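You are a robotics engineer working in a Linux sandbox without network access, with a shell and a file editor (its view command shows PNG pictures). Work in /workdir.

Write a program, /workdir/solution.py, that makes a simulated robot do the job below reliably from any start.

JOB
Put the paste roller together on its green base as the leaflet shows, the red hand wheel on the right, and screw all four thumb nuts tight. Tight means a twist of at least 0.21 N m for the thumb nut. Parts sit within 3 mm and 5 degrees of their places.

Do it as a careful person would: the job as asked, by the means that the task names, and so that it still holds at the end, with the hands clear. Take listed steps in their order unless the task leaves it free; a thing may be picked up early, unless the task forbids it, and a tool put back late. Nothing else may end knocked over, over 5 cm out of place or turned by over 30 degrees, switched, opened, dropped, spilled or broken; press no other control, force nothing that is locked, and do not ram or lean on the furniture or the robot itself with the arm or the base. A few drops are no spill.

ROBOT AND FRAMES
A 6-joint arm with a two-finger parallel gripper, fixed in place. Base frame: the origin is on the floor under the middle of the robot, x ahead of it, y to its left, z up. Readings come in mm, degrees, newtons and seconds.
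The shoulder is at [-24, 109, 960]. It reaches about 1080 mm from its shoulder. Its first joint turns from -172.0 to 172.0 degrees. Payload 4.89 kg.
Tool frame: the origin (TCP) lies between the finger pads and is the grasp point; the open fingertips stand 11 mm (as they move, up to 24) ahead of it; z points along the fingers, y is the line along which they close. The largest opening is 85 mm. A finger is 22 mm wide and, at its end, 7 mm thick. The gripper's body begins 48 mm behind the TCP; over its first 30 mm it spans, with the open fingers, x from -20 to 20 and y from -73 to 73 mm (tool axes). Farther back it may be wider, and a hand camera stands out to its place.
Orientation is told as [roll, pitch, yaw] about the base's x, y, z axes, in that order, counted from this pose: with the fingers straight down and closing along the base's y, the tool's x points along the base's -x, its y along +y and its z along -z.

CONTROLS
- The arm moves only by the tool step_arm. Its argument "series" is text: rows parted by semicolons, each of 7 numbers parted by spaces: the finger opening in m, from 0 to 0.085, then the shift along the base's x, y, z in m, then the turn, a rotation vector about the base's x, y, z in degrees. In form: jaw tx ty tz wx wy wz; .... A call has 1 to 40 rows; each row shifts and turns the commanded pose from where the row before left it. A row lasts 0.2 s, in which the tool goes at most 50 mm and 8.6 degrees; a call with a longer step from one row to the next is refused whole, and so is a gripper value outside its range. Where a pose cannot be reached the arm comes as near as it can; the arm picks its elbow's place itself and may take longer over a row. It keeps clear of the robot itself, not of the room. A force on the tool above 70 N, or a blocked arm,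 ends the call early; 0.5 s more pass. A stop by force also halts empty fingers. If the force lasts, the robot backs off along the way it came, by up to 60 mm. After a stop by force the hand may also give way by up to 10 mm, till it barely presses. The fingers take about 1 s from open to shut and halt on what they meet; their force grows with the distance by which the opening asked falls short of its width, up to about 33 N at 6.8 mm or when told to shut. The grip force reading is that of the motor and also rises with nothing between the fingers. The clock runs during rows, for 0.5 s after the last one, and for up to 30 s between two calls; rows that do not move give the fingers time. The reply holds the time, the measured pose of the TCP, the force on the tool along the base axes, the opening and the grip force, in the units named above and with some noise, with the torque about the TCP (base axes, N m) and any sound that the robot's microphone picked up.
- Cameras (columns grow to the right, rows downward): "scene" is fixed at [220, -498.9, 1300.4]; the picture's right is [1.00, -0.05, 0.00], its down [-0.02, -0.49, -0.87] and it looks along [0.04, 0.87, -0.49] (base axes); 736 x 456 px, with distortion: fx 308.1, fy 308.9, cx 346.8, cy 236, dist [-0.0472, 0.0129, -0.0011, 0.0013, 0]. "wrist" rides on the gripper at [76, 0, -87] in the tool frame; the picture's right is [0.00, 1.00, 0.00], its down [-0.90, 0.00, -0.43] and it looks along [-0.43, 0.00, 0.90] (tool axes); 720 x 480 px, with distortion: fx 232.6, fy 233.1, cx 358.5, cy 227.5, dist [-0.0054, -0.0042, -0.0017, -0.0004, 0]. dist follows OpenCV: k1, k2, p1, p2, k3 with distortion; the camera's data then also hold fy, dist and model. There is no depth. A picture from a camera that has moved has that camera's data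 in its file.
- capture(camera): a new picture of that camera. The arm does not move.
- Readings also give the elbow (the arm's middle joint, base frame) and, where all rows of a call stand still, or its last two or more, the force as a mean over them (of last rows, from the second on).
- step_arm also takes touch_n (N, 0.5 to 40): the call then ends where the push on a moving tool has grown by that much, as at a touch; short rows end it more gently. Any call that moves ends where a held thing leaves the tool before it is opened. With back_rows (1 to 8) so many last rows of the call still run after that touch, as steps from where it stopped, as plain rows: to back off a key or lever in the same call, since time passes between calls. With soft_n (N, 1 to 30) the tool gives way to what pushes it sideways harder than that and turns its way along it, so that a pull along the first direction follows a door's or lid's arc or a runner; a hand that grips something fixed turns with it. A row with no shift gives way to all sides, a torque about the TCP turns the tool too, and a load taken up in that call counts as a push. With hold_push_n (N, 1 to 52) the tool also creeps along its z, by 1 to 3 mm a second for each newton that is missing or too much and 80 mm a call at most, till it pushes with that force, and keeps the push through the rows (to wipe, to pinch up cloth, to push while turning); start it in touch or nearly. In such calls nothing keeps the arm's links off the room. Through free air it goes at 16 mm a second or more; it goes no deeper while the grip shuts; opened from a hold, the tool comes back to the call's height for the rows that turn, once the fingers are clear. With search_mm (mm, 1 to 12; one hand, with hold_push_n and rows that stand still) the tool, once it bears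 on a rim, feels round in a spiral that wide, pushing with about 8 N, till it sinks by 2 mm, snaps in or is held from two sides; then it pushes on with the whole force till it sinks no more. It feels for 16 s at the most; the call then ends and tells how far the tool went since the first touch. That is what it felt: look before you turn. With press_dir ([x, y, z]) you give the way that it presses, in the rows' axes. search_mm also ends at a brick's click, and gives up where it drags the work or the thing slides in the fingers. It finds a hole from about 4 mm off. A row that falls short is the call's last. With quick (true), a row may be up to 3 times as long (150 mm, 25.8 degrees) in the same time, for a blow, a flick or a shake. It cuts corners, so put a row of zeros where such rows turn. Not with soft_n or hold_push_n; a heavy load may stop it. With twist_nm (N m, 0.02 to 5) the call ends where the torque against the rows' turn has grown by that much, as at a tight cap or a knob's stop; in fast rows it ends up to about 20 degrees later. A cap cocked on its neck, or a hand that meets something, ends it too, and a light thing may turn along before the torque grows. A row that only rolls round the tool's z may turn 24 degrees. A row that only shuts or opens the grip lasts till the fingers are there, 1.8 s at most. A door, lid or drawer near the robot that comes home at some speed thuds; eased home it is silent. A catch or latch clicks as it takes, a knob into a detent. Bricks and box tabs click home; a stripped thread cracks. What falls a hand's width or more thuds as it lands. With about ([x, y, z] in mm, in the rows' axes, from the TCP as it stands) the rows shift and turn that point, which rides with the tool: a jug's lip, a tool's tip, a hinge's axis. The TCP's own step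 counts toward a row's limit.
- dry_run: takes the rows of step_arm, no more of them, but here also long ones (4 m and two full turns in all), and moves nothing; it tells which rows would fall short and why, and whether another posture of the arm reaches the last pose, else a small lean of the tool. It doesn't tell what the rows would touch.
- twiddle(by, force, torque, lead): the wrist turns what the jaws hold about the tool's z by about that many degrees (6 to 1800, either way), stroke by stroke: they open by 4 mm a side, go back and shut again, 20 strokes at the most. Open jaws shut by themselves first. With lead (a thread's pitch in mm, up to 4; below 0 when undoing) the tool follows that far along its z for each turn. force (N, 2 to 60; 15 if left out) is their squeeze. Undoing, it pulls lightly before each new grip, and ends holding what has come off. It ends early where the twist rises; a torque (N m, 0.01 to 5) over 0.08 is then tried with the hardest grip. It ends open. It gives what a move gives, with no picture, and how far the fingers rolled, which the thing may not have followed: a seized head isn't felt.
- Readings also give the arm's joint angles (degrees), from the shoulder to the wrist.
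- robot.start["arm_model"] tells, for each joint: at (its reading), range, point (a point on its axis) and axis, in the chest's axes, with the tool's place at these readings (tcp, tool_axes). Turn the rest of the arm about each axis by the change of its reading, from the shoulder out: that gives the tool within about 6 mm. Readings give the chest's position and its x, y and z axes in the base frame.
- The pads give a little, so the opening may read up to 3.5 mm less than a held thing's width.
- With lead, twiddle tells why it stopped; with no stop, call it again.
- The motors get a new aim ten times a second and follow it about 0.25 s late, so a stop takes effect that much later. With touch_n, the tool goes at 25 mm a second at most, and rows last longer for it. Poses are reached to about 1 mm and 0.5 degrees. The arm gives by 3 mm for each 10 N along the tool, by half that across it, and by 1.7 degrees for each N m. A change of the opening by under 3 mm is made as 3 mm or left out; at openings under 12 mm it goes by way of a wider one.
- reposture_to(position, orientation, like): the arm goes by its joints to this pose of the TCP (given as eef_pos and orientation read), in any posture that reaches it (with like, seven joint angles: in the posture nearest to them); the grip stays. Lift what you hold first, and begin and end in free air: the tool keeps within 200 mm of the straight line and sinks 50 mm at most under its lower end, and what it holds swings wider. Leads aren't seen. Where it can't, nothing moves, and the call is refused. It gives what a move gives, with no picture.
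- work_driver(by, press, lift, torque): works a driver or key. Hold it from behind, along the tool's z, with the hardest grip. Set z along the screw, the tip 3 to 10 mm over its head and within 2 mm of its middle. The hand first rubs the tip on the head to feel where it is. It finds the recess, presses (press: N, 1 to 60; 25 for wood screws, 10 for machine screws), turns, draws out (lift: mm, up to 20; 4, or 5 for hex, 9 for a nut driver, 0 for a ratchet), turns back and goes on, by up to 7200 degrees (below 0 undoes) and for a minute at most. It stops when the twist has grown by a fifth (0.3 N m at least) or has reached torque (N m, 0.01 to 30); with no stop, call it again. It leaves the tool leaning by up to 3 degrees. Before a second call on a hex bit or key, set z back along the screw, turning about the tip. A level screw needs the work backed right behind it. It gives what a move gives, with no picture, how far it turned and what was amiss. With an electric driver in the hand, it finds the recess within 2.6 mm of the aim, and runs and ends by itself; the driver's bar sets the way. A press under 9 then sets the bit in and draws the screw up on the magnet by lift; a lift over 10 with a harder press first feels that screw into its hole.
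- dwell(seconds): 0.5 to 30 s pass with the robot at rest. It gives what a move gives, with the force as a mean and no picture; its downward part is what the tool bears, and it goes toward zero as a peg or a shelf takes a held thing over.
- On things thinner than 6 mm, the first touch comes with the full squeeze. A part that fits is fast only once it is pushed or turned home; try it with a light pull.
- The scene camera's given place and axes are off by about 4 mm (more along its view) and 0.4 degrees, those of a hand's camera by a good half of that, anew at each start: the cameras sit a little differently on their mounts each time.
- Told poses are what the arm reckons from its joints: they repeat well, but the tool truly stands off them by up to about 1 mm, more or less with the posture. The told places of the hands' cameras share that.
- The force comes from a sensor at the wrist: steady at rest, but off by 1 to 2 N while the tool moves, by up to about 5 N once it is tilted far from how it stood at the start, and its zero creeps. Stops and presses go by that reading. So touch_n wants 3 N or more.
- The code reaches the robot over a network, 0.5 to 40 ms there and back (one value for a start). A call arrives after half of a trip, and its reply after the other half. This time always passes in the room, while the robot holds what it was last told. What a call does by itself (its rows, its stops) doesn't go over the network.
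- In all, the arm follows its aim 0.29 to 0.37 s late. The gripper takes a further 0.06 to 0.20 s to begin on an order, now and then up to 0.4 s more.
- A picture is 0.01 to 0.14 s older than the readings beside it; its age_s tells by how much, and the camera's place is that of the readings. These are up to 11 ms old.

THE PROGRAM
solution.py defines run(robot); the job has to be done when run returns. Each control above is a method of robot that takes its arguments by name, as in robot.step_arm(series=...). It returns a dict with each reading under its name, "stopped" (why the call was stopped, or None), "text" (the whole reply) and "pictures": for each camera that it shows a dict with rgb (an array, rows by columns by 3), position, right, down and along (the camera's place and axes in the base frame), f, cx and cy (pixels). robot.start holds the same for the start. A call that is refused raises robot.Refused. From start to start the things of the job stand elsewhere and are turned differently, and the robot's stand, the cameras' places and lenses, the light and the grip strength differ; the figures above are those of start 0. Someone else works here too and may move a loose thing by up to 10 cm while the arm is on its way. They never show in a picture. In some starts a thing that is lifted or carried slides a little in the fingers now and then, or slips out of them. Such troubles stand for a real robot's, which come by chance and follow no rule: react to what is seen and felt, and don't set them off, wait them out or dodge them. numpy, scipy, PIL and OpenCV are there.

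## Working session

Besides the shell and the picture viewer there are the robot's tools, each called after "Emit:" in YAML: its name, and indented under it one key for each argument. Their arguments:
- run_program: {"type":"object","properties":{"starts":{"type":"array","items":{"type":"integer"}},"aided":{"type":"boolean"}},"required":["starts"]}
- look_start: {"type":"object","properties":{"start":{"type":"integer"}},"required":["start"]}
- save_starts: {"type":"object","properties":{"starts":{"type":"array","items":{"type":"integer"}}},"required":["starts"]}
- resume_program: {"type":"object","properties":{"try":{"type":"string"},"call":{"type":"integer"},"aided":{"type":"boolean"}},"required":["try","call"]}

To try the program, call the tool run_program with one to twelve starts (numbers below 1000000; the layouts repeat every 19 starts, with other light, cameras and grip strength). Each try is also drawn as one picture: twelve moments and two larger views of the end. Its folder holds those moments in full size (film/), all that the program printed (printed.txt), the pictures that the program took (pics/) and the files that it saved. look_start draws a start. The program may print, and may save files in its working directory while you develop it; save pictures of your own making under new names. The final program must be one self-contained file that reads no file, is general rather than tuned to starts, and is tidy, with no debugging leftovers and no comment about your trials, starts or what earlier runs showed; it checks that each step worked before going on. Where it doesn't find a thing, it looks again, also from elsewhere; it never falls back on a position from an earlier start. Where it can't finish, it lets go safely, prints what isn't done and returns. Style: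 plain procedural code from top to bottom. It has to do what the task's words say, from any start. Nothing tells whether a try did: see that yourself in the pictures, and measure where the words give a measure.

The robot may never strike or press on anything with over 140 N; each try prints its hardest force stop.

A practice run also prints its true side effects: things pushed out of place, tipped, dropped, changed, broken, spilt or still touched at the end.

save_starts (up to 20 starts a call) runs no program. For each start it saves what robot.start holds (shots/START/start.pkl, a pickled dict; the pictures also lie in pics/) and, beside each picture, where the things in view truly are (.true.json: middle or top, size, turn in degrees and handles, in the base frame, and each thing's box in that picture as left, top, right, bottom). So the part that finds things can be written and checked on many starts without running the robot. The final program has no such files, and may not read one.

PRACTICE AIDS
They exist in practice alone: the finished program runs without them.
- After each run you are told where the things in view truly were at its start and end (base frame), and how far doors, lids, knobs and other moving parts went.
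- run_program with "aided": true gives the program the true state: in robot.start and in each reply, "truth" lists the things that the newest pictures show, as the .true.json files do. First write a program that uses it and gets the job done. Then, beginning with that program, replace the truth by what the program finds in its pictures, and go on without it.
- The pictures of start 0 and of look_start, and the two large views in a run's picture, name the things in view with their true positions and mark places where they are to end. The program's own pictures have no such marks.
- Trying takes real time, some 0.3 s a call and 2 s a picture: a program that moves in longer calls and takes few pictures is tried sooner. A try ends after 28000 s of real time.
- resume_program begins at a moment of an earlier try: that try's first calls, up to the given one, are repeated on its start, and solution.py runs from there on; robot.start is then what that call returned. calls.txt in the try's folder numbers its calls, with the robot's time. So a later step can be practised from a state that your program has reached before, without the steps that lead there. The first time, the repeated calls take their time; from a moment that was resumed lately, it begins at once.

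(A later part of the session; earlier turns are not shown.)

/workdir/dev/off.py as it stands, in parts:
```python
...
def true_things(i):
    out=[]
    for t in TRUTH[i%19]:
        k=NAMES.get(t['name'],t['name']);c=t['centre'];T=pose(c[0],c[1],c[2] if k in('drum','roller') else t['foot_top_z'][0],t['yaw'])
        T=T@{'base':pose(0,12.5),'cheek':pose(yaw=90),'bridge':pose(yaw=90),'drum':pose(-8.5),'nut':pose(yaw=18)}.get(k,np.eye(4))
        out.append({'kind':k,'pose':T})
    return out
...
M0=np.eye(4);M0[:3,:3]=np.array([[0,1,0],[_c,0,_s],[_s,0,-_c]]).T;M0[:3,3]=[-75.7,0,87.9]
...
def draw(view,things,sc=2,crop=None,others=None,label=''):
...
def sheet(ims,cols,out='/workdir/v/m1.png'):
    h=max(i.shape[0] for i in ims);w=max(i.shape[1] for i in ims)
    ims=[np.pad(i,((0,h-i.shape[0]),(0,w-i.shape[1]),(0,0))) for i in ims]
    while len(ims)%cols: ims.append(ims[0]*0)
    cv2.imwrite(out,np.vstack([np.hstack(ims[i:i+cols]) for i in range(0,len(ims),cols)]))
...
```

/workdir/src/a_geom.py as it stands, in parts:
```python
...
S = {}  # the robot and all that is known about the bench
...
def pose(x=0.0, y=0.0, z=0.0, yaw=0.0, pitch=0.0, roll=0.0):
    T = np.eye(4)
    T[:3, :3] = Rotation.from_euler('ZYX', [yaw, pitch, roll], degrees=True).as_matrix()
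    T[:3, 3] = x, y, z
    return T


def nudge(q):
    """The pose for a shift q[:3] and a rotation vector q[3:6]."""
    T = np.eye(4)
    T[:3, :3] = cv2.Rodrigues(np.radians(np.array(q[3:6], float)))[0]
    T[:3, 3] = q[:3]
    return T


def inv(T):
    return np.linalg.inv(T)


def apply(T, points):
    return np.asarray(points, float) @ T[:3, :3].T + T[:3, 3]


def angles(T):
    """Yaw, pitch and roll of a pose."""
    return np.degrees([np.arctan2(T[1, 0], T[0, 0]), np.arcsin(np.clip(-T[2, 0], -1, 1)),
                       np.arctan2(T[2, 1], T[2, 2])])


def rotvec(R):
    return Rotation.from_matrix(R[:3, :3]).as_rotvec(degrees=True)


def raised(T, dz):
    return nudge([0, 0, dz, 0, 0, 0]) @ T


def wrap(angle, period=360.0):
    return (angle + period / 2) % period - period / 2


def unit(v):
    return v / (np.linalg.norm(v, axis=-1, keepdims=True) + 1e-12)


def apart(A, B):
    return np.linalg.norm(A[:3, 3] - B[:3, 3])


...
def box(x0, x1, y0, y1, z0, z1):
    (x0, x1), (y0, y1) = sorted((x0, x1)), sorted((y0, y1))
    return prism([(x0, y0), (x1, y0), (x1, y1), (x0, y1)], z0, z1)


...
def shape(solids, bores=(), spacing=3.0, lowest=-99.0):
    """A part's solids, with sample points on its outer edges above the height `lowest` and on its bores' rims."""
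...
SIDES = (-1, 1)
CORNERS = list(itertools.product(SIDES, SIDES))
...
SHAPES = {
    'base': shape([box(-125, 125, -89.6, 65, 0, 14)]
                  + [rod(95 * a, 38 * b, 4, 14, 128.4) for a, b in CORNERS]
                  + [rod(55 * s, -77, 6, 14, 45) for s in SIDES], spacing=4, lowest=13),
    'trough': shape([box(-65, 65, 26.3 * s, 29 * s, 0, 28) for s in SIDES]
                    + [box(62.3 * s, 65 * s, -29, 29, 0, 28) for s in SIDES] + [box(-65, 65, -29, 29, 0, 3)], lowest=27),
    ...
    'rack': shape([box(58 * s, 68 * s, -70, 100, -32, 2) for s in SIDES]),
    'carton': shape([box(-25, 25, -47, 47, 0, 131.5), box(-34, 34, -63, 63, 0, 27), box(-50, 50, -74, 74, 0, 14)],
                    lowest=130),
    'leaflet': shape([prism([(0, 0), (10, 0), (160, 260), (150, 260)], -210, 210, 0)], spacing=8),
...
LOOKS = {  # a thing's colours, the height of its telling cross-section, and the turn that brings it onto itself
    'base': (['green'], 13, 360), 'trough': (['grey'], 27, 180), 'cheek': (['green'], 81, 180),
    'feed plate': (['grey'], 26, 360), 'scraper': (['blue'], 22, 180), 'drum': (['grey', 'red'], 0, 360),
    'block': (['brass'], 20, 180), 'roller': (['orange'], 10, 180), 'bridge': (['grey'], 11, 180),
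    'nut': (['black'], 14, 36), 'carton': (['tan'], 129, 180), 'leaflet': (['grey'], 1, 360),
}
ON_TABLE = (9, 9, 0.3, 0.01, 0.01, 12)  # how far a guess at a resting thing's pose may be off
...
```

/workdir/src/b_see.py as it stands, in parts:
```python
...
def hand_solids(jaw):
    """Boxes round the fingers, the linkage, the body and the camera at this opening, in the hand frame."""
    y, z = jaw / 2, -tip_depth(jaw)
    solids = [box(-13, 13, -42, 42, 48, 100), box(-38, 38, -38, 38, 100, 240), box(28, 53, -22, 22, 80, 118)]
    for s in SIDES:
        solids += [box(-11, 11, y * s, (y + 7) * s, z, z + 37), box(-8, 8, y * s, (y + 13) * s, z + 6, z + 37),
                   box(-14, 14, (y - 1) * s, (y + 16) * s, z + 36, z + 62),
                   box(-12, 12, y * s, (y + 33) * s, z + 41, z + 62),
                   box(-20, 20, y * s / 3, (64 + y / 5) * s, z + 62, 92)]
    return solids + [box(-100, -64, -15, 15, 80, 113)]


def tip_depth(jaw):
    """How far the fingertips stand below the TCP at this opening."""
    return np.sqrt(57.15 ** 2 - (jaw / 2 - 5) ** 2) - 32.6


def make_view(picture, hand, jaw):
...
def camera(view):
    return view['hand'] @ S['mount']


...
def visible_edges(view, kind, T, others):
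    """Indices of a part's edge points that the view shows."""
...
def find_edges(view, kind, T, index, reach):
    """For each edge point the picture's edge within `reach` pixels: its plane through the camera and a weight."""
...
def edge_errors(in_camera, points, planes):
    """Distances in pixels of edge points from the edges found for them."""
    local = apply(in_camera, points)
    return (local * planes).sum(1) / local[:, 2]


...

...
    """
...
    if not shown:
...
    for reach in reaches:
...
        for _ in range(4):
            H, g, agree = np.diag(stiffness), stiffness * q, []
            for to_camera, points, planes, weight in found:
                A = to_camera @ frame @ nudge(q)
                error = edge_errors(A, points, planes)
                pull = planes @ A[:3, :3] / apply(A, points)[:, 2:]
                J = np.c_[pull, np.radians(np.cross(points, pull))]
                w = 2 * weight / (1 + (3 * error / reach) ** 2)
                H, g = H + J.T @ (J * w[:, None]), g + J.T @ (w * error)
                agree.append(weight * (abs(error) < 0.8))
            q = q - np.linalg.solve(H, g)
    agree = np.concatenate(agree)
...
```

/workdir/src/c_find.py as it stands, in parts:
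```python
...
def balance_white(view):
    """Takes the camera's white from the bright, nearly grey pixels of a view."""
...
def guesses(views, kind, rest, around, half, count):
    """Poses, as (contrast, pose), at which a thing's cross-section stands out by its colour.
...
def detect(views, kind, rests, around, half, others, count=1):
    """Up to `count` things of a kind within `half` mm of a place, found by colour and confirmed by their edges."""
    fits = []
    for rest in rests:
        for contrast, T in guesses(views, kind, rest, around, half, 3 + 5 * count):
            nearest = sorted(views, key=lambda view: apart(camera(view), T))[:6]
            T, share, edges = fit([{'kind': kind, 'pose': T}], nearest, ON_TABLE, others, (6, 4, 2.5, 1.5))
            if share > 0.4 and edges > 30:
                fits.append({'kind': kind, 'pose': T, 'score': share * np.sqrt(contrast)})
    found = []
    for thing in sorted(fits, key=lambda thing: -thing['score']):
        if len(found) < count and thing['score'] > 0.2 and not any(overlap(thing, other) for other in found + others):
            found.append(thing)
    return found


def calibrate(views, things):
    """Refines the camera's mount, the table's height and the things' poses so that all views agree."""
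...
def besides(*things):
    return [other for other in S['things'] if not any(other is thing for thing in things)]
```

View /workdir/v/m1.png

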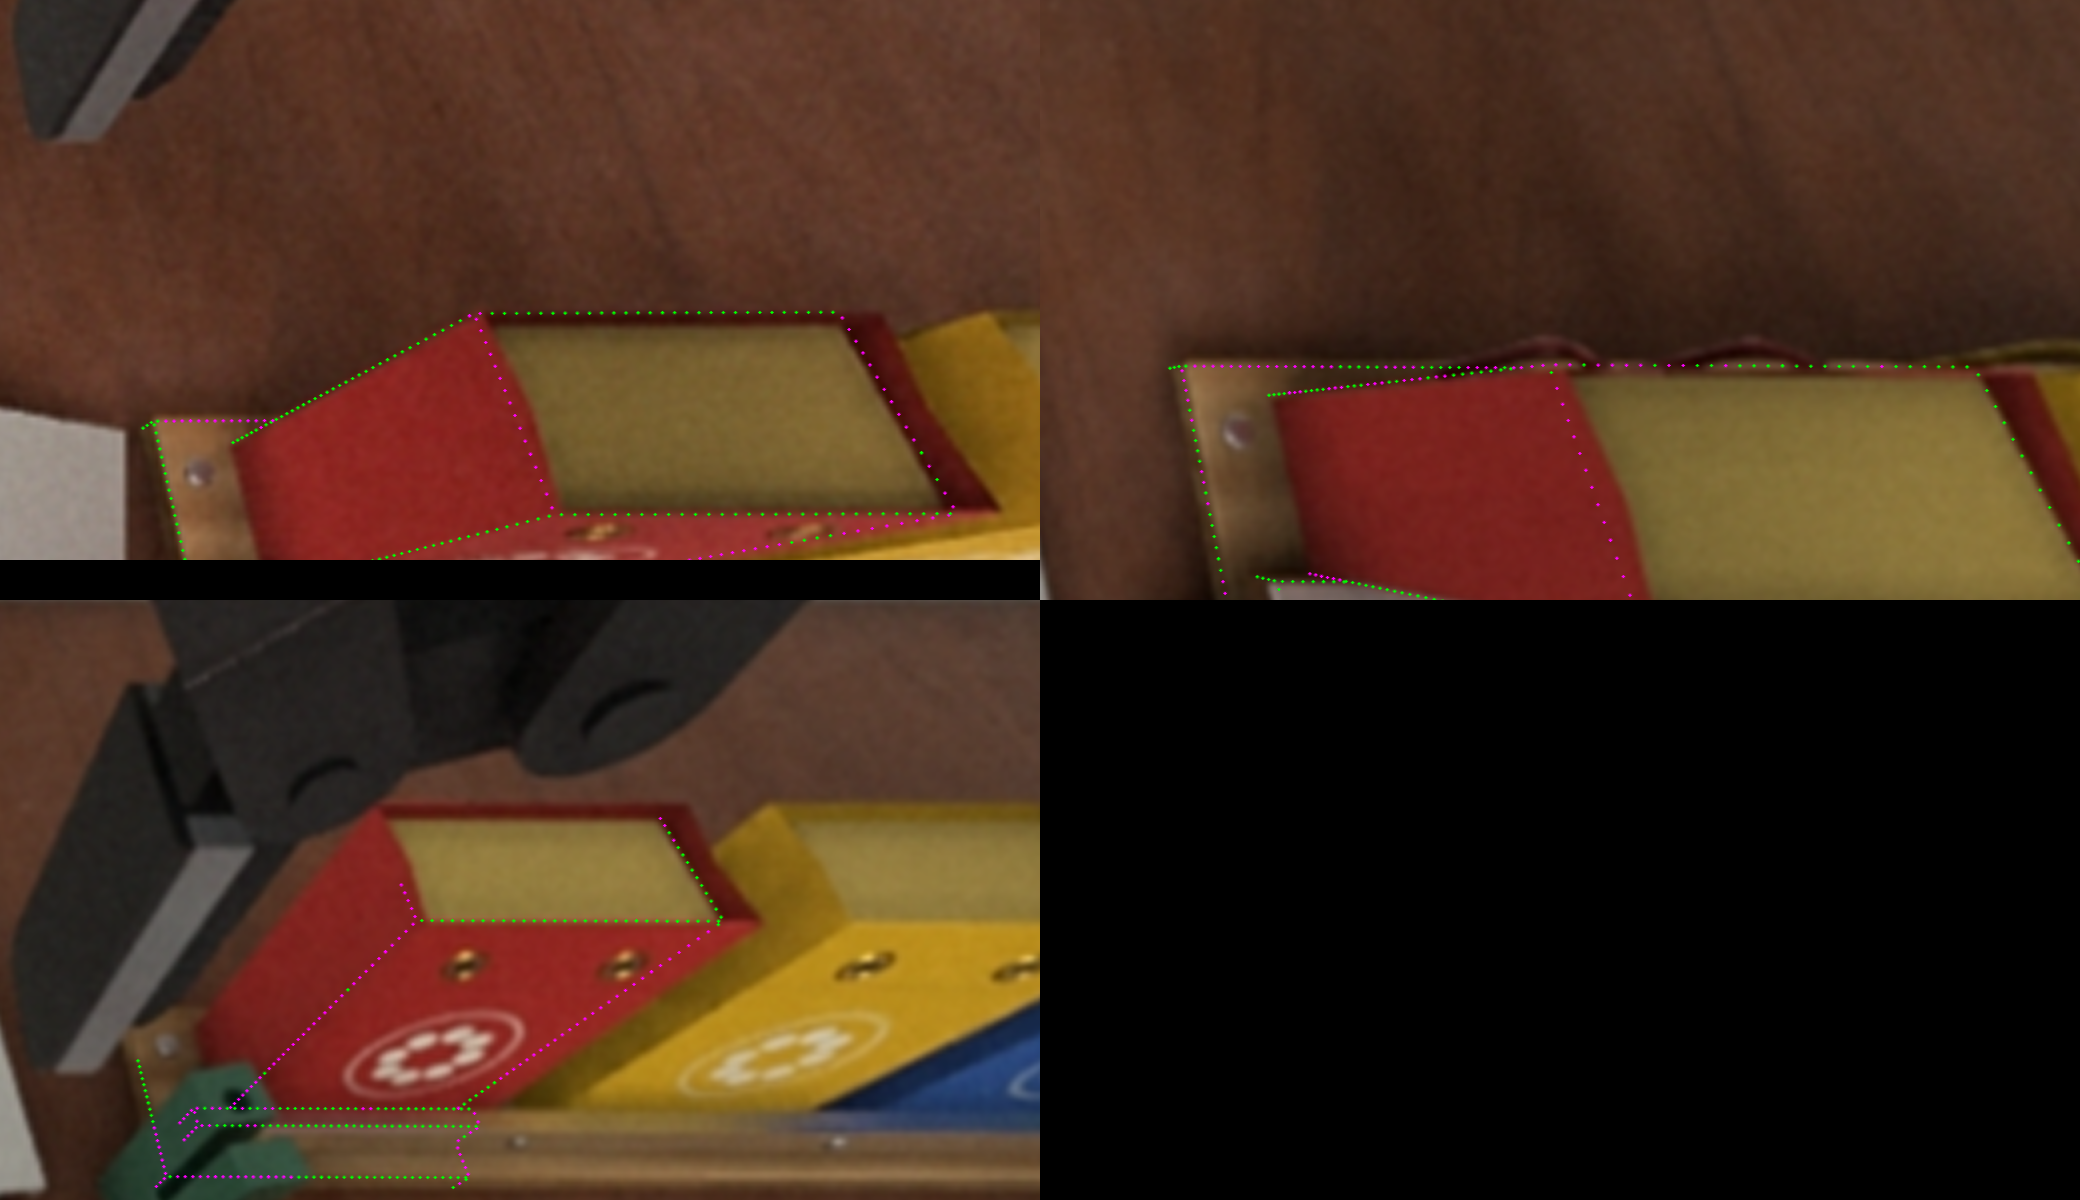

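```bash
cd /workdir; python - <<'E'
s=open('src/a_geom.py').read()
s=s.replace("shape([box(-24, 24, -49, 49, 0, 130)], lowest=129)","shape([box(-25, 25, -47, 47, 0, 131.5), box(-34, 34, -63, 63, 0, 27), box(-50, 50, -74, 74, 0, 14)],\n                    lowest=130)")
open('src/a_geom.py','w').write(s)
s=open('src/b_see.py').read()
s=s.replace("box(-20, 20, y * s / 3, 73 * s, z + 62, 92)","\n                   box(-20, 20, y * s / 3, (64 + y / 5) * s, z + 62, 92)").replace(", \n",",\n")
s=s[:s.index("def fit(")]+'''def fit(group, views, slack, others=(), reaches=(4, 2.5, 1.5), frame=None):
    """Fits a rigid group of things to the edges in the views.

    `slack` tells how far it may be off along and about the axes of `frame` (level axes at the first thing if None).
    Returns the first thing's new pose, the share of the edges that agree with it, and their number.
    """
    frame = pose(*group[0]['pose'][:3, 3]) if frame is None else frame
    q, stiffness = np.zeros(6), 1 / np.array(slack, float) ** 2
    shown = [(view, thing['kind'], inv(frame) @ thing['pose'],
              visible_edges(view, thing['kind'], thing['pose'], [o for o in [*group, *others] if o is not thing]))
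             for view in views for thing in group]
    shown = [entry for entry in shown if len(entry[3]) > 3]
    if not shown:
        return group[0]['pose'], 0.0, 0
    for reach in reaches:
        found = [(inv(camera(view)), apply(T, SHAPES[kind]['points'][index]),
                  *find_edges(view, kind, frame @ nudge(q) @ T, index, reach)) for view, kind, T, index in shown]
        for _ in range(4):
            H, g, agree = np.diag(stiffness), stiffness * q, []
            for to_camera, points, planes, weight in found:
                A = to_camera @ frame @ nudge(q)
                error = edge_errors(A, points, planes)
                pull = planes @ A[:3, :3] / apply(A, points)[:, 2:]
                J = np.c_[pull, np.radians(np.cross(points, pull))]
                w = 2 * weight / (1 + (3 * error / reach) ** 2)
                H, g = H + J.T @ (J * w[:, None]), g + J.T @ (w * error)
                agree.append(weight * (abs(error) < 0.8))
            q = q - np.linalg.solve(H, g)
    agree = np.concatenate(agree)
    return frame @ nudge(q) @ inv(frame) @ group[0]['pose'], float(agree.mean()), len(agree)
'''
open('src/b_see.py','w').write(s)
s=open('src/c_find.py').read()
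s=s.replace("fit(kind, T, nearest,","fit([{'kind': kind, 'pose': T}], nearest,")
open('src/c_find.py','w').write(s)
E
cat > src/d_move.py <<'E'


# ---------------------------------------------------------------- moving the arm

def spare_reach(H):
    """How much the arm could still stretch with the hand at H."""
    wrist = H[:3, 3] + 242 * H[:3, 2] - S['shoulder']
    turn = np.arctan2(wrist[1], wrist[0]) - np.arcsin(134 / np.hypot(*wrist[:2]))
    sideways = np.array([-np.sin(turn), np.cos(turn), 0])
    return 809 - np.linalg.norm(wrist - 134 * sideways - 100 * unit(np.cross(sideways, H[:3, 2])))


def turned(T, vector, about=None):
    """The pose turned by a rotation vector in the base's axes, about a point or its own origin."""
    centre = pose(*(T[:3, 3] if about is None else about))
    return centre @ nudge([0, 0, 0, *vector]) @ inv(centre) @ T


def leaned(H):
    """The hand pose with the fingers pointing outward just so far that the arm reaches it."""
    axis = unit(np.cross(H[:3, 3] - S['shoulder'], [0, 0, 1]))
    for _ in range(50):
        if spare_reach(H) >= 0:
            break
        H = turned(H, axis)
    return H


def unfold(H):
    """A hand pose as position, lean vector and turn about the fingers, in which moves are straight lines."""
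    axis = np.cross([0, 0, 1], H[:3, 2])
    lean = unit(axis) * np.degrees(np.arctan2(np.linalg.norm(axis), H[2, 2]))
    return np.r_[H[:3, 3], lean, angles(turned(H, -lean))[0]]


def note(reply):
    S['reply'], S['width'] = reply, reply['grip_width']
    S['hand'] = pose(*reply['eef_pos'], *reply['orientation'][::-1])


def move(*path, jaw=None, pace=40.0, still=0, **guard):
    """Takes the hand through poses, `pace` mm a row, then rests `still` rows. False if it was stopped on the way."""
    S['jaw'] = S['jaw'] if jaw is None else float(np.clip(jaw, 0, 85))
    aims = [S['aim']]
    for goal in path:
        a, b = unfold(aims[-1]), unfold(goal)
        turn = np.linalg.norm(b[3:6] - a[3:6]) + abs(b[6] - a[6])
        count = int(np.ceil(max(np.linalg.norm(b[:3] - a[:3]) / pace, turn / min(8, pace / 2)) - 1e-3))
        aims += [nudge(q) @ pose(yaw=q[6]) for q in np.linspace(a, b, count + 1)[1:]]
    aims += aims[-1:] * still
    rows = [' '.join('%.6f' % value for value in (S['jaw'] / 1000, *(b[:3, 3] - a[:3, 3]) / 1000, *rotvec(b @ inv(a))))
            for a, b in zip(aims, aims[1:])]
    for first in range(0, len(rows), 40):
        note(S['robot'].step_arm(series='; '.join(rows[first:first + 40]), **guard))
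        if S['reply']['stopped']:
            S['aim'] = S['hand']
            return False
    S['aim'] = aims[-1]
    return True


def look():
    """A view through the wrist camera; the arm has to be at rest."""
    return make_view(S['robot'].capture(camera='wrist')['pictures']['wrist'], S['hand'], S['width'])


def overhead(H):
    """Poses from H straight up to where the fingers and what they hold pass over everything on the bench."""
    lowest = H[2, 3] - 30
    if S['held']:
        lowest = min(lowest, apply(H @ S['in hand'], SHAPES[S['held']['kind']]['corners'])[:, 2].min())
    rise = max(0, S['table'] + TRAVEL_HEIGHT - lowest)
    return [leaned(raised(H, dz)) for dz in np.linspace(0, rise, int(rise / 40) + 2)[1:]]


def travel(H, jaw=None):
    """Up, across and down to H, ending at rest; the opening changes on the way across."""
    down = overhead(H)[::-1] + [leaned(H)]
    return move(*overhead(S['aim'])) and move(*down, jaw=jaw, still=3)


def look_from(H):
    travel(H, jaw=85)
    return look()
E
cat > src/e_survey.py <<'E'


# ---------------------------------------------------------------- surveying the bench

def find_base():
    """Finds the green base from high above, then calibrates the camera on it. Returns the views, or None."""
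    for y in (100, -150, 350):
        view = look_from(pose(700, y, 1150))
        balance_white(view)
        tries = []
        for S['table'] in range(680, 820, 20):
            for contrast, T in guesses([view], 'base', pose(), np.array([800, y]), 350, 2):
                T, share, _ = fit([{'kind': 'base', 'pose': T}], [view], (20, 20, 20, 0.01, 0.01, 9), (), (6, 4, 2.5, 1.5))
                tries.append((contrast * share, T))
        score, T = max(tries, key=lambda entry: entry[0], default=(0, None))
        if score > 0.25:
            S['base'] = {'kind': 'base', 'pose': T, 'placed': True}
            S['things'], S['table'] = [S['base']], T[2, 3]
            front = T @ pose(yaw=90)
            views = [view] + [look_from(front @ pose(*place)) for place in (
                (-15, 30, 190, 90), (20, 0, 200, 0, 15), (-15, 0, 190, 0, -20), (-15, -30, 190, -90))]
            calibrate(views, S['things'])
            return views
    return None


def survey():
    """Finds the base, the parts and what stands near them. False if there is no base."""
    views = find_base()
    if not views:
        return False
    middle = S['base']['pose'][:3, 3]
    views += [look_from(pose(*middle) @ pose(x, y, 240))
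              for x, y in ((10, -200), (0, -380), (-170, -300), (-190, 0), (-170, 260), (0, 260))]
    for kind in ('cheek', 'roller', 'drum', 'scraper', 'feed plate', 'trough', 'bridge', 'block', 'nut'):
        count = sum(step[0] == kind for step in STEPS)
        S['things'] += detect(views, kind, upright(kind), middle, 450, S['things'], count)
        if kind == 'bridge':
            calibrate(views, of_kind('base', 'cheek', 'feed plate', 'bridge'))
    S['things'] += detect(views, 'carton', [pose()], middle, 560, S['things'], 2)
    S['things'] += detect(views, 'leaflet', [pose()], middle + [100, 0, 0], 200, S['things'])
    for roller, drum in zip(of_kind('roller'), of_kind('drum')):
        side = np.sign(apply(inv(roller['pose']), drum['pose'][:3, 3])[1])
        S['things'].append({'kind': 'rack', 'pose': roller['pose'] @ pose(yaw=90 - 90 * side)})
    return True


def of_kind(*kinds):
    return [thing for thing in S['things'] if thing['kind'] in kinds]


def upright(kind):
    """The poses in which a part waits the right way up, on the table or on the rack."""
    return [pose(z=z) for z in {'roller': [32], 'drum': [32], 'scraper': [10, 0]}.get(kind, [0])]
E
cat >> src/a_geom.py <<'E'
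TRAVEL_HEIGHT = 150
STEPS = (  # the leaflet's order: the part, its seat on the base, and how far above the seat it begins to engage
    [('trough', pose(0, 0, 14), 6)] + [('cheek', pose(95 * s, 0, 14, 90), 115) for s in SIDES]
    + [('feed plate', pose(0, -51, 45), 51), ('scraper', pose(0, 26, 45), 51), ('drum', pose(0, 0, 50), 55)]
    + [('block', pose(95 * s, 0, 56), 40) for s in SIDES] + [('roller', pose(0, 0, 87), 18)]
    + [('bridge', pose(95 * s, 0, 96, 90), 33) for s in SIDES] + [('nut', pose(95 * a, 38 * b, 108), 21) for a, b in CORNERS])
GRIPS = {  # a part's width, the heights on it for the fingertips, and how far off its middle it may be taken
    'trough': (58, (8, 17), 30), 'cheek': (22, (54, 64), 15), 'feed plate': (56, (9, 17), 50),
    'scraper': (6, (7,), 40), 'drum': (44, (-4,), 30), 'block': (30, (13,), 0), 'roller': (30, (-8,), 30),
    'bridge': (22, (2.5,), 12), 'nut': (27, (3,), 0),
}
E
cat > src/f_pick.py <<'E'


# ---------------------------------------------------------------- choosing a grasp

def hand_points(jaw):
    """Points on the edges and undersides of the hand's boxes."""
    points = []
    for solid in hand_solids(jaw):
        low, high = solid['corners'].min(0), solid['corners'].max(0)
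        counts = np.ceil((high - low) / (5 if low[2] < 90 else 12)).astype(int) + 1
        grid = np.array(list(itertools.product(*map(np.linspace, low, high, counts))))
        points.append(grid[(grid[:, 2] == low[2]) | (((grid == low) | (grid == high)).sum(1) > 1)])
    return np.vstack(points)


def room(points, things):
    """How far, up to 10 mm, points stay clear of the things and of the space under them."""
    least = 10.0
    for thing in things:
        local = apply(inv(thing['pose']), points)
        for solid in SHAPES[thing['kind']]['solids']:
            corners = apply(thing['pose'], solid['corners'])
            near = (points < corners.max(0) + 10).all(1) & (points[:, :2] > corners.min(0)[:2] - 10).all(1)
            upper = solid['normals'] @ thing['pose'][2, :3] > -0.25
            least = (local[near] @ solid['normals'][upper].T - solid['limits'][upper]).max(1).min(initial=least)
    return least


def grasps(kind):
    """All ways to take a part across its width, as (cost, the hand's pose in the part's frame), cheapest first."""
    width, heights, span = GRIPS[kind]
    top = SHAPES[kind]['corners'][:, 2].max() if heights[0] > 0 else 0
    ways = []
    for yaw, height, shift, pitch in itertools.product(
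            range(0, 360, min(LOOKS[kind][2], 180)), heights, np.unique(np.linspace(-span, span, 2 * (span // 10) + 1)),
            range(-30, 31, 5)):
        tip = height + 11 * abs(np.sin(np.radians(pitch))) * (heights[0] > 0)
        G = (pose(yaw=yaw + 90 * (kind == 'block')) @ pose(shift - (top - tip) / 2 * np.tan(np.radians(pitch)), 0, tip, 0, pitch)
             @ pose(z=tip_depth(width)))
        ways.append((abs(pitch) / 10 + abs(shift) / 15 + (height - heights[0]) / 8, G))
    return sorted(ways, key=lambda way: way[0])


def strain(H, points, things, lean_cost):
    """The cost of having the hand at H: for leaning to reach it, for a twisted wrist and for tight room."""
    reached = leaned(H)
    lean, yaw = np.linalg.norm(rotvec(reached @ inv(H))), abs(unfold(H)[6])
    if yaw > 135:
        return np.inf
    gap = room(apply(reached, points), things)
    return lean_cost * lean + (yaw / 90) ** 2 + max(0, 7 - gap) / 4 + 2 * max(0, 3 - gap) ** 2


def choose_grasp(thing, seat, entry):
    """The best grasp for both taking a part and seating it: (cost, hand in the part's frame, the part's pose seated)."""
    kind = thing['kind']
    wide, narrow = hand_points(GRIPS[kind][0] + 12), hand_points(GRIPS[kind][0] + 7)
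    others, best = besides(thing), (np.inf, None, None)
    for cost, G in grasps(kind):
        if cost >= best[0]:
            break
        goal = min((seat @ pose(yaw=turn) for turn in range(0, 360, LOOKS[kind][2])),
                   key=lambda goal: abs(unfold(goal @ G)[6]) - min(0, spare_reach(raised(goal @ G, entry))))
        cost += strain(thing['pose'] @ G, wide, others, 1)
        if cost < best[0]:
            cost += strain(raised(goal @ G, LET_GO.get(kind, 0)), narrow, others, 0)
            cost += max(0, -spare_reach(raised(goal @ G, entry + 8)))
        best = min(best, (cost, G, goal), key=lambda entry: entry[0])
    return best
E
cat >> src/a_geom.py <<'E'
LET_GO = {'drum': 30, 'block': 12}  # the fingers may find no room nearer than this to the seat
E
cat > src/g_work.py <<'E'


# ---------------------------------------------------------------- taking and seating a part

def assembly():
    return [thing for thing in S['things'] if thing.get('placed')]


def refit(thing, views, slack=ON_TABLE):
    """Updates a thing's pose from the views; False if they do not show it about there."""
    T, share, edges = fit([thing], views, slack, besides(thing), (6, 4, 2.5, 1.5))
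    log('refit', thing['kind'], T[:3, 3] - thing['pose'][:3, 3], rotvec(T @ inv(thing['pose'])), share, edges)
    if share < 0.4 or edges < 25:
        return False
    thing['pose'] = T
    return True


def take(thing, G):
    width = GRIPS[thing['kind']][0]
    travel(raised(thing['pose'] @ G, 50), jaw=width + 12)
    if not refit(thing, [look()]):
        return False
    H = leaned(thing['pose'] @ G)
    if not move(leaned(raised(H, 35)), H, pace=5, touch_n=8):
        return False
    move(jaw=width - 9, still=5)
    S['held'], S['in hand'] = thing, inv(G)
    log('grip', S['width'])
    see_held(look())
    return True


def see_held(view):
    thing = S['held']
    thing['pose'] = view['hand'] @ S['in hand']
    T, share, edges = fit([thing], [view], (3, 1, 3, 1, 5, 1), besides(thing), (8, 5, 3, 2), view['hand'])
    D = inv(view['hand']) @ T @ inv(S['in hand'])
    log('held', thing['kind'], D[:3, 3], rotvec(D), share, edges)
    thing['pose'], S['in hand'] = T, inv(view['hand']) @ T


def see_assembly(view):
    T, share, edges = fit(assembly(), [view], (1, 1, 0.05, 0.01, 0.01, 0.3), besides(*assembly()), (3, 2, 1.5))
    log('assembly', T[:3, 3] - S['base']['pose'][:3, 3], rotvec(T @ inv(S['base']['pose'])), share, edges)
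    return T @ inv(S['base']['pose'])


def seat_part(thing, goal, entry):
    kind = thing['kind']
    travel(raised(goal @ inv(S['in hand']), entry + 12))
    log('load', S['robot'].dwell(seconds=2)['text'])
    view = look()
    see_held(view)
    H = see_assembly(view) @ goal @ inv(S['in hand'])
    points = hand_points(GRIPS[kind][0] + 7)
    stop = next(dz for dz in np.arange(-2, 60) if room(apply(raised(H, max(dz, 0)), points), besides(thing)) > 1.2)
    move(raised(H, entry + 4), pace=5, still=2)
    log('off', (inv(H) @ S['hand'])[:3, 3], rotvec(inv(H) @ S['hand']))
    move(raised(H, stop), pace=3, touch_n=7)
    log('down', stop, S['hand'][:3, 3] - H[:3, 3], rotvec(inv(H) @ S['hand']))
    if kind == 'nut':
        return True
    if S['hand'][2, 3] - H[2, 3] > max(stop, 0) + 2:
        look()
        return False
    move(jaw=GRIPS[kind][0] + 7, still=5)
    S['held'], thing['pose'], thing['placed'] = None, goal, True
    move(*overhead(S['aim']))
    move(jaw=85, still=4)
    return refit(thing, [look()], (2, 2, 2, 2, 2, 2))


def begin(robot):
    S.update(robot=robot, held=None, jaw=85.0, table=740.0)
    note(robot.start)
    picture = robot.start['pictures']['wrist']
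    told = pose(*picture['position'])
    told[:3, :3] = Rotation.from_matrix(np.c_[picture['right'], picture['down'], picture['along']]).as_matrix()
    S['aim'], S['mount'] = S['hand'], inv(S['hand']) @ told
    S['shoulder'] = np.add(robot.start['chest position'], robot.start['arm_model']['point'][0])


def run(robot):
    begin(robot)
    survey()
    for kind, seat, entry in STEPS[:12]:
        options = [(*choose_grasp(thing, S['base']['pose'] @ seat, entry), thing) for thing in of_kind(kind) if not thing.get('placed')]
        cost, G, goal, thing = min(options, key=lambda o: o[0])
        log('STEP', kind, cost, G[:3, 3], angles(G))
        if not (take(thing, G) and seat_part(thing, goal, entry)):
            log('FAILED')
            break
E
cat > dev/wrap.py <<'E'


# DEV WRAPPER
import pickle, time
np.set_printoptions(precision=2, suppress=True, linewidth=200)
REC = []
def log(*a):
    print(*[round(float(x), 2) if isinstance(x, (float, np.floating)) else x for x in a], flush=True)
def _state():
    return pickle.dumps({k: v for k, v in S.items() if k not in ('robot', 'reply', 'views')})
_look, _note, _run = look, note, run
def look():
    v = _look(); REC.append(_state()); log('  .pic', len(REC) - 1); return v
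def note(r):
    _note(r); S['n'] = S.get('n', -1) + 1
    log('  .%d' % S['n'], r['t'], r['eef_pos'], r['orientation'], 'F', r['ft_force'], 'T', r['wrist_torque'], 'w', r['grip_width'], r['finger_force'], (r['stopped'] or '')[:70],
        *[l for l in r.get('text', '').split('\n') if 'sound' in l or 'heard' in l])
def run(robot):
    t0 = time.time()
    try: _run(robot)
    finally:
        REC.append(_state()); pickle.dump(REC, open('rec.pkl', 'wb')); log('real', time.time() - t0, 'cpu', time.process_time())
E
cat > dev/build.sh <<'E'
#!/bin/bash
cd /workdir; cat src/*.py $1 dev/wrap.py > solution.py; python -m py_compile solution.py && wc -l solution.py
E
chmod +x dev/build.sh; dev/build.sh
```

```text
765 solution.py
```

Emit:
run_program:
  starts: [7]

```text
start 7: the program ran to its end; ended at 90 s after 34 calls; force stops 0; side effects: glr trough is still touched; picture: runs/010_start7/film.png
truly, at the start (base frame, mm): paste roller base middle [831.0, 28.0, 804.0], turned -96.0 degrees; side cheek middle [865.0, -132.0, 781.0], turned -89.0 degrees; bearing block middle [831.0, 257.0, 753.0], turned 117.0 degrees; bridge middle [745.0, -193.0, 746.0], turned 158.0 degrees; side cheek middle [856.0, -210.0, 781.0], turned -73.0 degrees; bearing block middle [676.0, -18.0, 753.0], turned -73.0 degrees; bridge middle [626.0, -184.0, 746.0], turned -63.0 degrees; paste trough middle [684.0, 121.0, 754.0], turned -96.0 degrees; feed plate middle [760.0, -304.0, 753.0], turned 8.0 degrees; paste drum middle [687.0, 355.0, 772.0], turned 4.0 degrees; rubber roller middle [684.0, 279.0, 772.0], turned 4.0 degrees; scraper middle [687.0, 225.0, 762.0], turned 4.0 degrees; thumb nut middle [605.0, 165.0, 747.0], turned -123.0 degrees; thumb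 nut middle [588.0, 108.0, 747.0], turned 64.0 degrees; thumb nut middle [604.0, -111.0, 747.0], turned -17.0 degrees; thumb nut middle [657.0, -83.0, 747.0], turned -96.0 degrees
truly, at the end (base frame, mm): paste roller base middle [831.0, 28.0, 804.0], turned -96.0 degrees; side cheek middle [865.0, -132.0, 781.0], turned -89.0 degrees; bearing block middle [831.0, 257.0, 753.0], turned 117.0 degrees; bridge middle [745.0, -193.0, 746.0], turned 158.0 degrees; side cheek middle [856.0, -210.0, 781.0], turned -73.0 degrees; bearing block middle [676.0, -18.0, 753.0], turned -73.0 degrees; bridge middle [626.0, -184.0, 746.0], turned -63.0 degrees; paste trough middle [844.0, 26.0, 773.0], turned -95.0 degrees; feed plate middle [760.0, -304.0, 753.0], turned 8.0 degrees; paste drum middle [687.0, 355.0, 772.0], turned 4.0 degrees; rubber roller middle [684.0, 279.0, 772.0], turned 4.0 degrees; scraper middle [687.0, 225.0, 762.0], turned 4.0 degrees; thumb nut middle [605.0, 165.0, 747.0], turned -123.0 degrees; thumb nut middle [588.0, 108.0, 747.0], turned 64.0 degrees; thumb nut middle [604.0, -111.0, 747.0], turned -17.0 degrees; thumb nut middle [657.0, -83.0, 747.0], turned -96.0 degrees
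.7] F [-0.8, -0.2, -1.0] T [0.01, -0.13, -0.01] w 85.3 0.1 
  .pic 3
  .5 25.1 [828.7, -1.2, 924.1] [0.1, -0.1, -95.6] F [-0.4, 0.3, 0.0] T [-0.05, -0.05, 0.0] w 85.3 0.1 
  .pic 4
  .6 28.9 [853.9, -172.7, 979.1] [0.1, 0.2, 0.2] F [-0.2, 0.0, -0.3] T [-0.01, -0.03, -0.01] w 85.3 0.1 
  .pic 5
  .7 31.2 [843.6, -352.9, 978.9] [0.1, 0.2, 0.2] F [-0.3, -0.5, -0.1] T [0.07, -0.05, 0.0] w 85.3 0.1 
  .pic 6
  .8 33.5 [673.7, -272.8, 979.1] [0.1, 0.2, 0.2] F [0.4, -1.0, 0.0] T [0.14, 0.06, 0.0] w 85.3 0.1 
  .pic 7
  .9 36.4 [653.7, 27.1, 979.0] [0.1, 0.2, 0.2] F [-0.9, -0.9, -0.7] T [0.12, -0.13, -0.01] w 85.3 0.0 
  .pic 8
  .10 39.1 [674.2, 287.1, 979.4] [0.1, 0.2, 0.2] F [-0.3, -0.6, -0.7] T [0.08, -0.04, -0.01] w 85.3 0.0 
  .pic 9
  .11 41.4 [843.9, 286.7, 979.0] [0.1, 0.2, 0.2] F [-0.5, 0.3, -0.4] T [-0.06, -0.06, 0.0] w 85.3 0.0 
  .pic 10
STEP trough 1.75 [ 0.    0.   27.27] [ 0. -0.  0.]
  .12 75.4 [683.0, 121.5, 815.9] [0.1, 0.1, 84.5] F [0.2, -0.1, 0.5] T [0.02, 0.02, 0.01] w 70.5 0.0 
  .pic 11
refit trough [ 0.75  0.56 -0.3 ] [-0.    0.   -0.03] 0.84 248
  .13 78.4 [684.2, 121.9, 766.0] [0.2, 0.1, 84.5] F [-0.4, -0.6, -0.7] T [0.08, -0.04, 0.02] w 70.5 0.1 
  .14 80.4 [684.2, 121.9, 766.2] [0.2, 0.1, 84.5] F [-0.5, -0.6, -0.4] T [0.09, -0.07, 0.02] w 58.0 25.0 
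grip 58.0
  .pic 12
held trough [ 0.23 -0.71  4.11] [-0.35 -3.39 -0.93] 0.52 138
  .15 81.9 [684.5, 122.3, 919.3] [0.2, 0.1, 84.5] F [-0.1, -0.4, -1.4] T [0.05, 0.0, -0.01] w 58.0 24.4 
  .16 85.0 [843.0, 26.1, 794.1] [0.5, 3.3, 85.0] F [0.0, 0.3, -0.4] T [-0.04, 0.0, 0.0] w 58.0 25.1 
load t: 87.5
eef_pos: [843.0, 26.1, 794.1]
orientation: [0.5, 3.3, 85.0]
ft_force: [-0.1, 0.1, -0.7]
mean force: [-0.03, 0.23, -0.51]
wrist_torque: [-0.03, -0.03, 0.01]
grip_width: 58.0
finger_force: 24.7
joint angles: [-6.9, 51.4, 0.0, 67.4, 118.5, 93.3, -91.9]
elbow: [390.0, -32.8, 1225.1]
chest position: [0.2, 0.1, 959.9]
chest axes: [[1.0, 0.0, 0.0], [0.0, 1.0, 0.0], [0.0, 0.0, 1.0]]
  .pic 13
held trough [-0.06  0.28  0.31] [-0.38 -0.43  0.24] 0.58 128
assembly [1.   0.17 0.02] [-0.   -0.   -0.24] 0.59 213
  .17 89.0 [843.7, 26.9, 785.9] [0.7, 3.6, 85.1] F [-1.1, -0.4, 0.3] T [0.13, -0.18, 0.02] w 58.0 24.7 
off [-0.17  0.36  9.21] [-0.06 -0.21  0.39]
  .18 90.2 [844.2, 27.1, 784.8] [0.5, 3.4, 85.1] F [-0.5, -0.1, 0.7] T [0.08, -0.18, 0.0] w 58.0 24.9 stopped in row 4: the force on the tool changed by as much as was aske
down -2 [0.3  0.67 8.11] [-0.26 -0.41  0.4 ]
  .pic 14
FAILED
real 118.13 cpu 50.11
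```

```bash
cd /workdir; ls runs/010_start7 runs/010_start7/pics | head -20; cat runs/010_start7/pics/$(ls runs/010_start7/pics | grep json | tail -1); cat >> dev/off.py <<'E'
import json
def rundir(r): return glob.glob('/workdir/runs/%s*'%r if '_' not in r else '/workdir/runs/%s_start%s'%tuple(r.split('_')))[0]
def state(r,k): S.update(pickle.loads(pickle.load(open(rundir(r)+'/rec.pkl','rb'))[k]))
def load(r,k):
    state(r,k);f=[f for f in sorted(glob.glob(rundir(r)+'/pics/*wrist.png')) if '/000_' not in f][k]
    P=json.load(open(f[:-3]+'json'));P['rgb']=cv2.imread(f)[:,:,::-1]
    return make_view(P,S['hand'],S['width'])
def log(*a): print(*[round(float(x), 2) if isinstance(x, (float, np.floating)) else x for x in a], flush=True)
E
cat > dev/show.py <<'E'
"""show.py run pics [scale x0 y0 x1 y1] : pictures with the state known at the next picture (suffix r: raw, b: state before)"""
from off import *
r=sys.argv[1];ims=[];sc=float(sys.argv[3]) if len(sys.argv)>3 else 1.3;crop=list(map(int,sys.argv[4:8])) or (60,60,660,480)
for a in sys.argv[2].split(','):
    k=int(a.rstrip('rb'));v=load(r,k);held=S['held'] and [t is S['held'] for t in S['things']].index(True);ih=S.get('in hand')
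    if a[-1]!='b': state(r,k+1)
    if held: S['things'][held]['pose']=v['hand']@(S['in hand'] if a[-1]!='b' else ih)
    ims.append(draw(v,[] if a[-1]=='r' else [t for t in S.get('things',[]) if t['kind'] not in('rack','leaflet')],sc,crop,label=r+':'+a))
sheet(ims,max(1,min(len(ims),int(1700//ims[0].shape[1]))))
E
cd dev; python show.py 010 11,12b,13,14r
```

```text
runs/010_start7:
calls.txt
film
film.png
pics
printed.txt
rec.pkl
solution.py

runs/010_start7/pics:
000_scene.json
000_scene.png
000_wrist.json
000_wrist.png
002_wrist.json
002_wrist.png
005_wrist.json
005_wrist.png
007_wrist.json
007_wrist.png
{"position": [838.3, -42.7, 877.0], "right": [-0.9963, 0.0849, 0.0085], "down": [0.0818, 0.9222, 0.3778], "along": [0.0243, 0.3772, -0.9258], "f": 232.6, "cx": 358.5, "cy": 227.5, "fy": 233.1, "dist": [-0.0054, -0.0042, -0.0017, -0.0004, 0], "model": "radial", "age_s": 0.121}
```

View /workdir/v/m1.png

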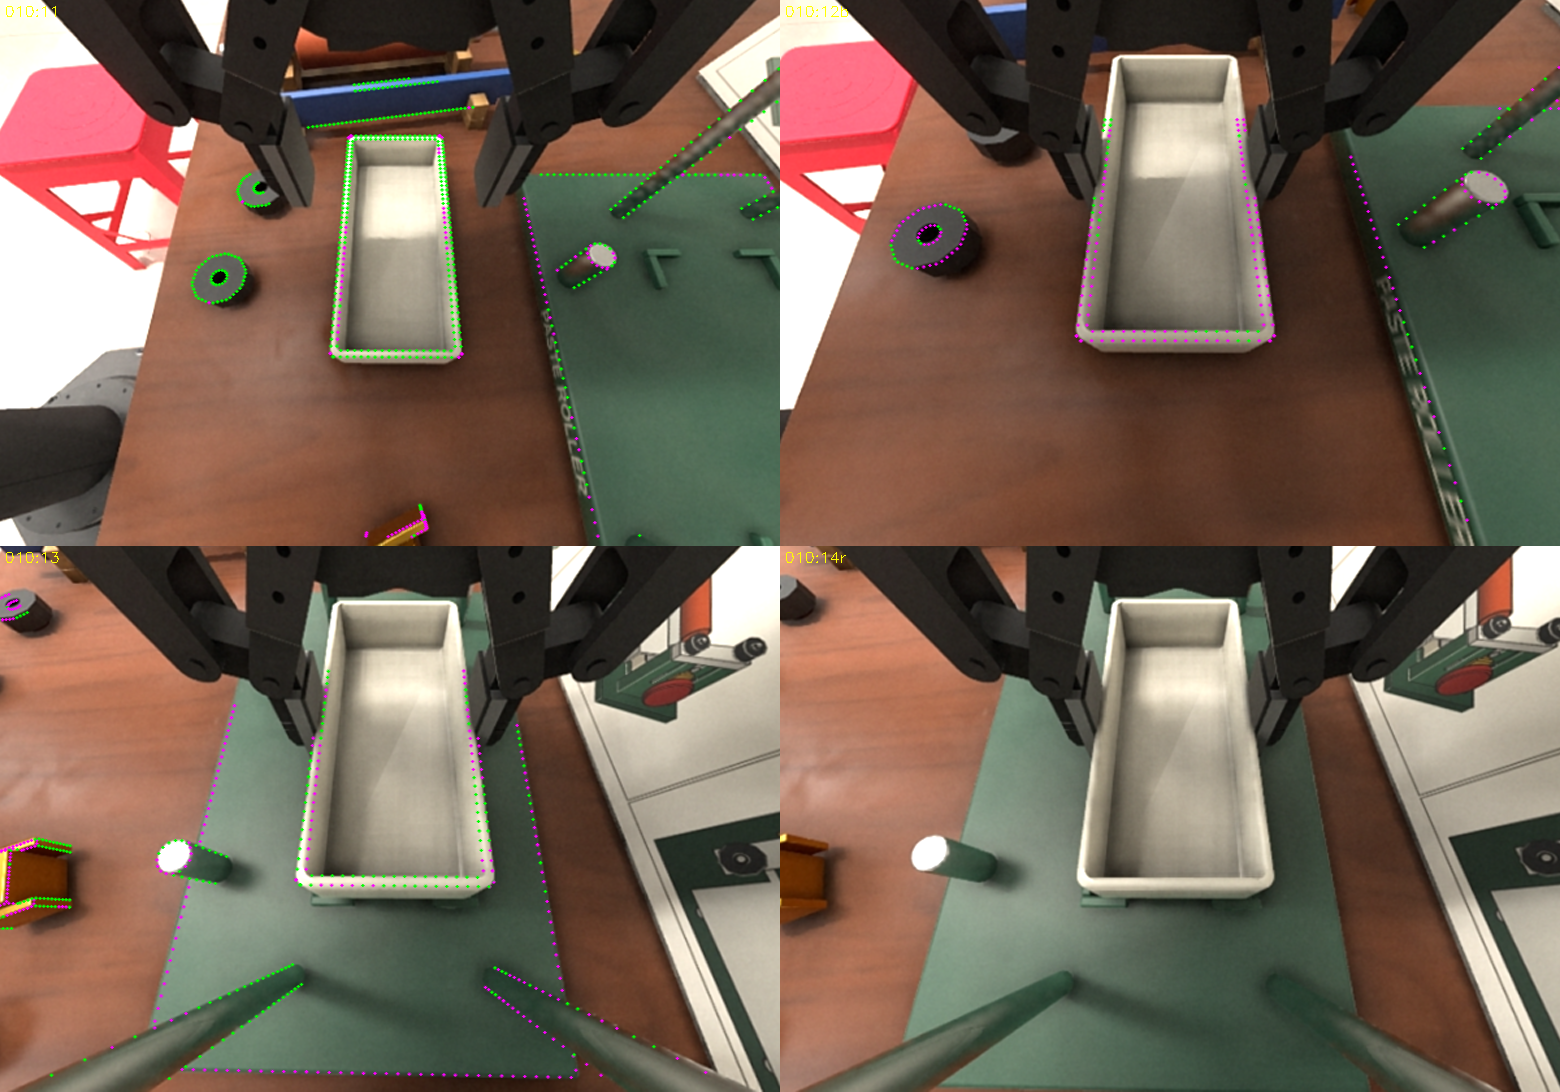

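```bash
cd /workdir/dev; cat > t10.py <<'E'
from off import *
V=[load('010',k) for k in range(15)];state('010',11)
D=inv(M0)@S['mount'];print('mount',D[:3,3],rotvec(D),S['table'])
TT=true_things(7)
for t in S['things']:
    c=[u for u in TT if u['kind']==t['kind']]
    if c: u=min(c,key=lambda u:apart(u['pose'],t['pose']));print(t['kind'],t['pose'][:3,3]-u['pose'][:3,3],end='; ')
print()
G=[t for t in S['things'] if t['kind'] in('base','cheek','bridge','feed plate','nut','block','scraper')]
for k,v in enumerate(V):
    F=v['hand'];T,s,n=fit(G,[v],(3,3,3,1,1,1),besides(*G),frame=pose(*F[:3,3]));M=T@inv(G[0]['pose']);F2=inv(M)@F
    print(k,F[:3,3],angles(F),'corr',F2[:3,3]-F[:3,3],rotvec(inv(M)),round(s,2),n,round(fit(G,[v],[1e-3]*6,besides(*G))[1],2))
ims=[]
for k in (0,12):
    v=V[k];SHAPES['hand']=shape(hand_solids(85.2 if k==0 else 58)[:-1],spacing=1.5);f=v['fingers'];v['fingers']=[];v['rgb']=255*(v['rgb']/255)**0.55
    ims.append(draw(v,[{'kind':'hand','pose':v['hand']}],3,(80,0,640,240)))
sheet(ims,1)
E
python t10.py
```

```text
mount [ 1.08 -1.03 -4.77] [0.19 0.06 0.04] 739.8143493915874
base [-0.03 -0.04 -0.19]; cheek [-0.96  0.09 -0.39]; cheek [-0.06  0.53 -0.06]; roller [-2.14 -0.27  0.68]; drum [-2.03  0.07  0.42]; scraper [-1.23  0.06  0.46]; feed plate [-0.61  0.29 -0.27]; trough [-0.77  0.23 -0.05]; bridge [-0.56  0.12  0.14]; bridge [-0.26  0.7   0.65]; block [-1.26 -0.41 -0.13]; block [-0.56  0.47  0.44]; nut [-0.41  0.03 -0.25]; nut [-0.37 -0.46 -0.17]; nut [-1.26  0.08  0.01]; nut [-1.33  0.22 -0.35]; 
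0 [ 700.1   99.9 1149.5] [ 0.   0.  -0.1] corr [-0.14  0.9   0.14] [-0.07 -0.11  0.01] 0.9 2293 0.87
1 [833.8  58.  924.3] [84.2  0.1 -0.1] corr [-0.51  0.07  0.19] [ 0.07 -0.2   0.04] 0.86 1094 0.82
2 [866.4  24.7 934.2] [-5.8 14.8  0.1] corr [-0.54  0.4  -0.01] [-0.12 -0.15  0.  ] 0.92 1991 0.9
3 [831.6  28.  924.5] [ -5.7 -20.   -0.1] corr [ 0.47  0.1  -0.31] [-0.03  0.15 -0.02] 0.89 1494 0.86
4 [828.7  -1.2 924.1] [-95.6  -0.1   0.1] corr [0.15 0.12 0.17] [-0.1   0.1  -0.03] 0.89 1470 0.87
5 [ 853.9 -172.7  979.1] [0.2 0.2 0.1] corr [-0.37  0.23 -0.05] [-0.14 -0.13 -0.05] 0.87 1637 0.78
6 [ 843.6 -352.9  978.9] [0.2 0.2 0.1] corr [-0.59  1.09  0.74] [-0.36 -0.06 -0.11] 0.91 1440 0.84
7 [ 673.7 -272.8  979.1] [0.2 0.2 0.1] corr [-0.66  0.48 -0.13] [-0.15 -0.24 -0.06] 0.9 1832 0.79
8 [653.7  27.1 979. ] [0.2 0.2 0.1] corr [-0.43  0.33 -0.35] [-0.09 -0.16  0.05] 0.91 1750 0.9
9 [674.2 287.1 979.4] [0.2 0.2 0.1] corr [-0.67  0.46  0.29] [-0.08 -0.09  0.05] 0.89 1689 0.81
10 [843.9 286.7 979. ] [0.2 0.2 0.1] corr [-0.26  0.58  0.21] [-0.08 -0.    0.03] 0.8 1042 0.78
11 [683.  121.5 815.9] [84.5  0.1  0.1] corr [-0.41 -0.31 -0.61] [ 0.28  0.07 -0.05] 0.94 386 0.73
12 [684.2 121.9 766.2] [84.5  0.1  0.2] corr [ 0.35 -0.28 -0.83] [-0.35  0.22  0.12] 0.78 156 0.36
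13 [843.   26.1 794.1] [85.   3.3  0.5] corr [-0.16 -0.21 -1.57] [ 0.03  0.06 -0.04] 0.81 461 0.37
14 [844.2  27.1 784.8] [85.1  3.4  0.5] corr [ 0.2  -0.45 -1.56] [-0.06  0.16 -0.08] 0.81 376 0.31
```

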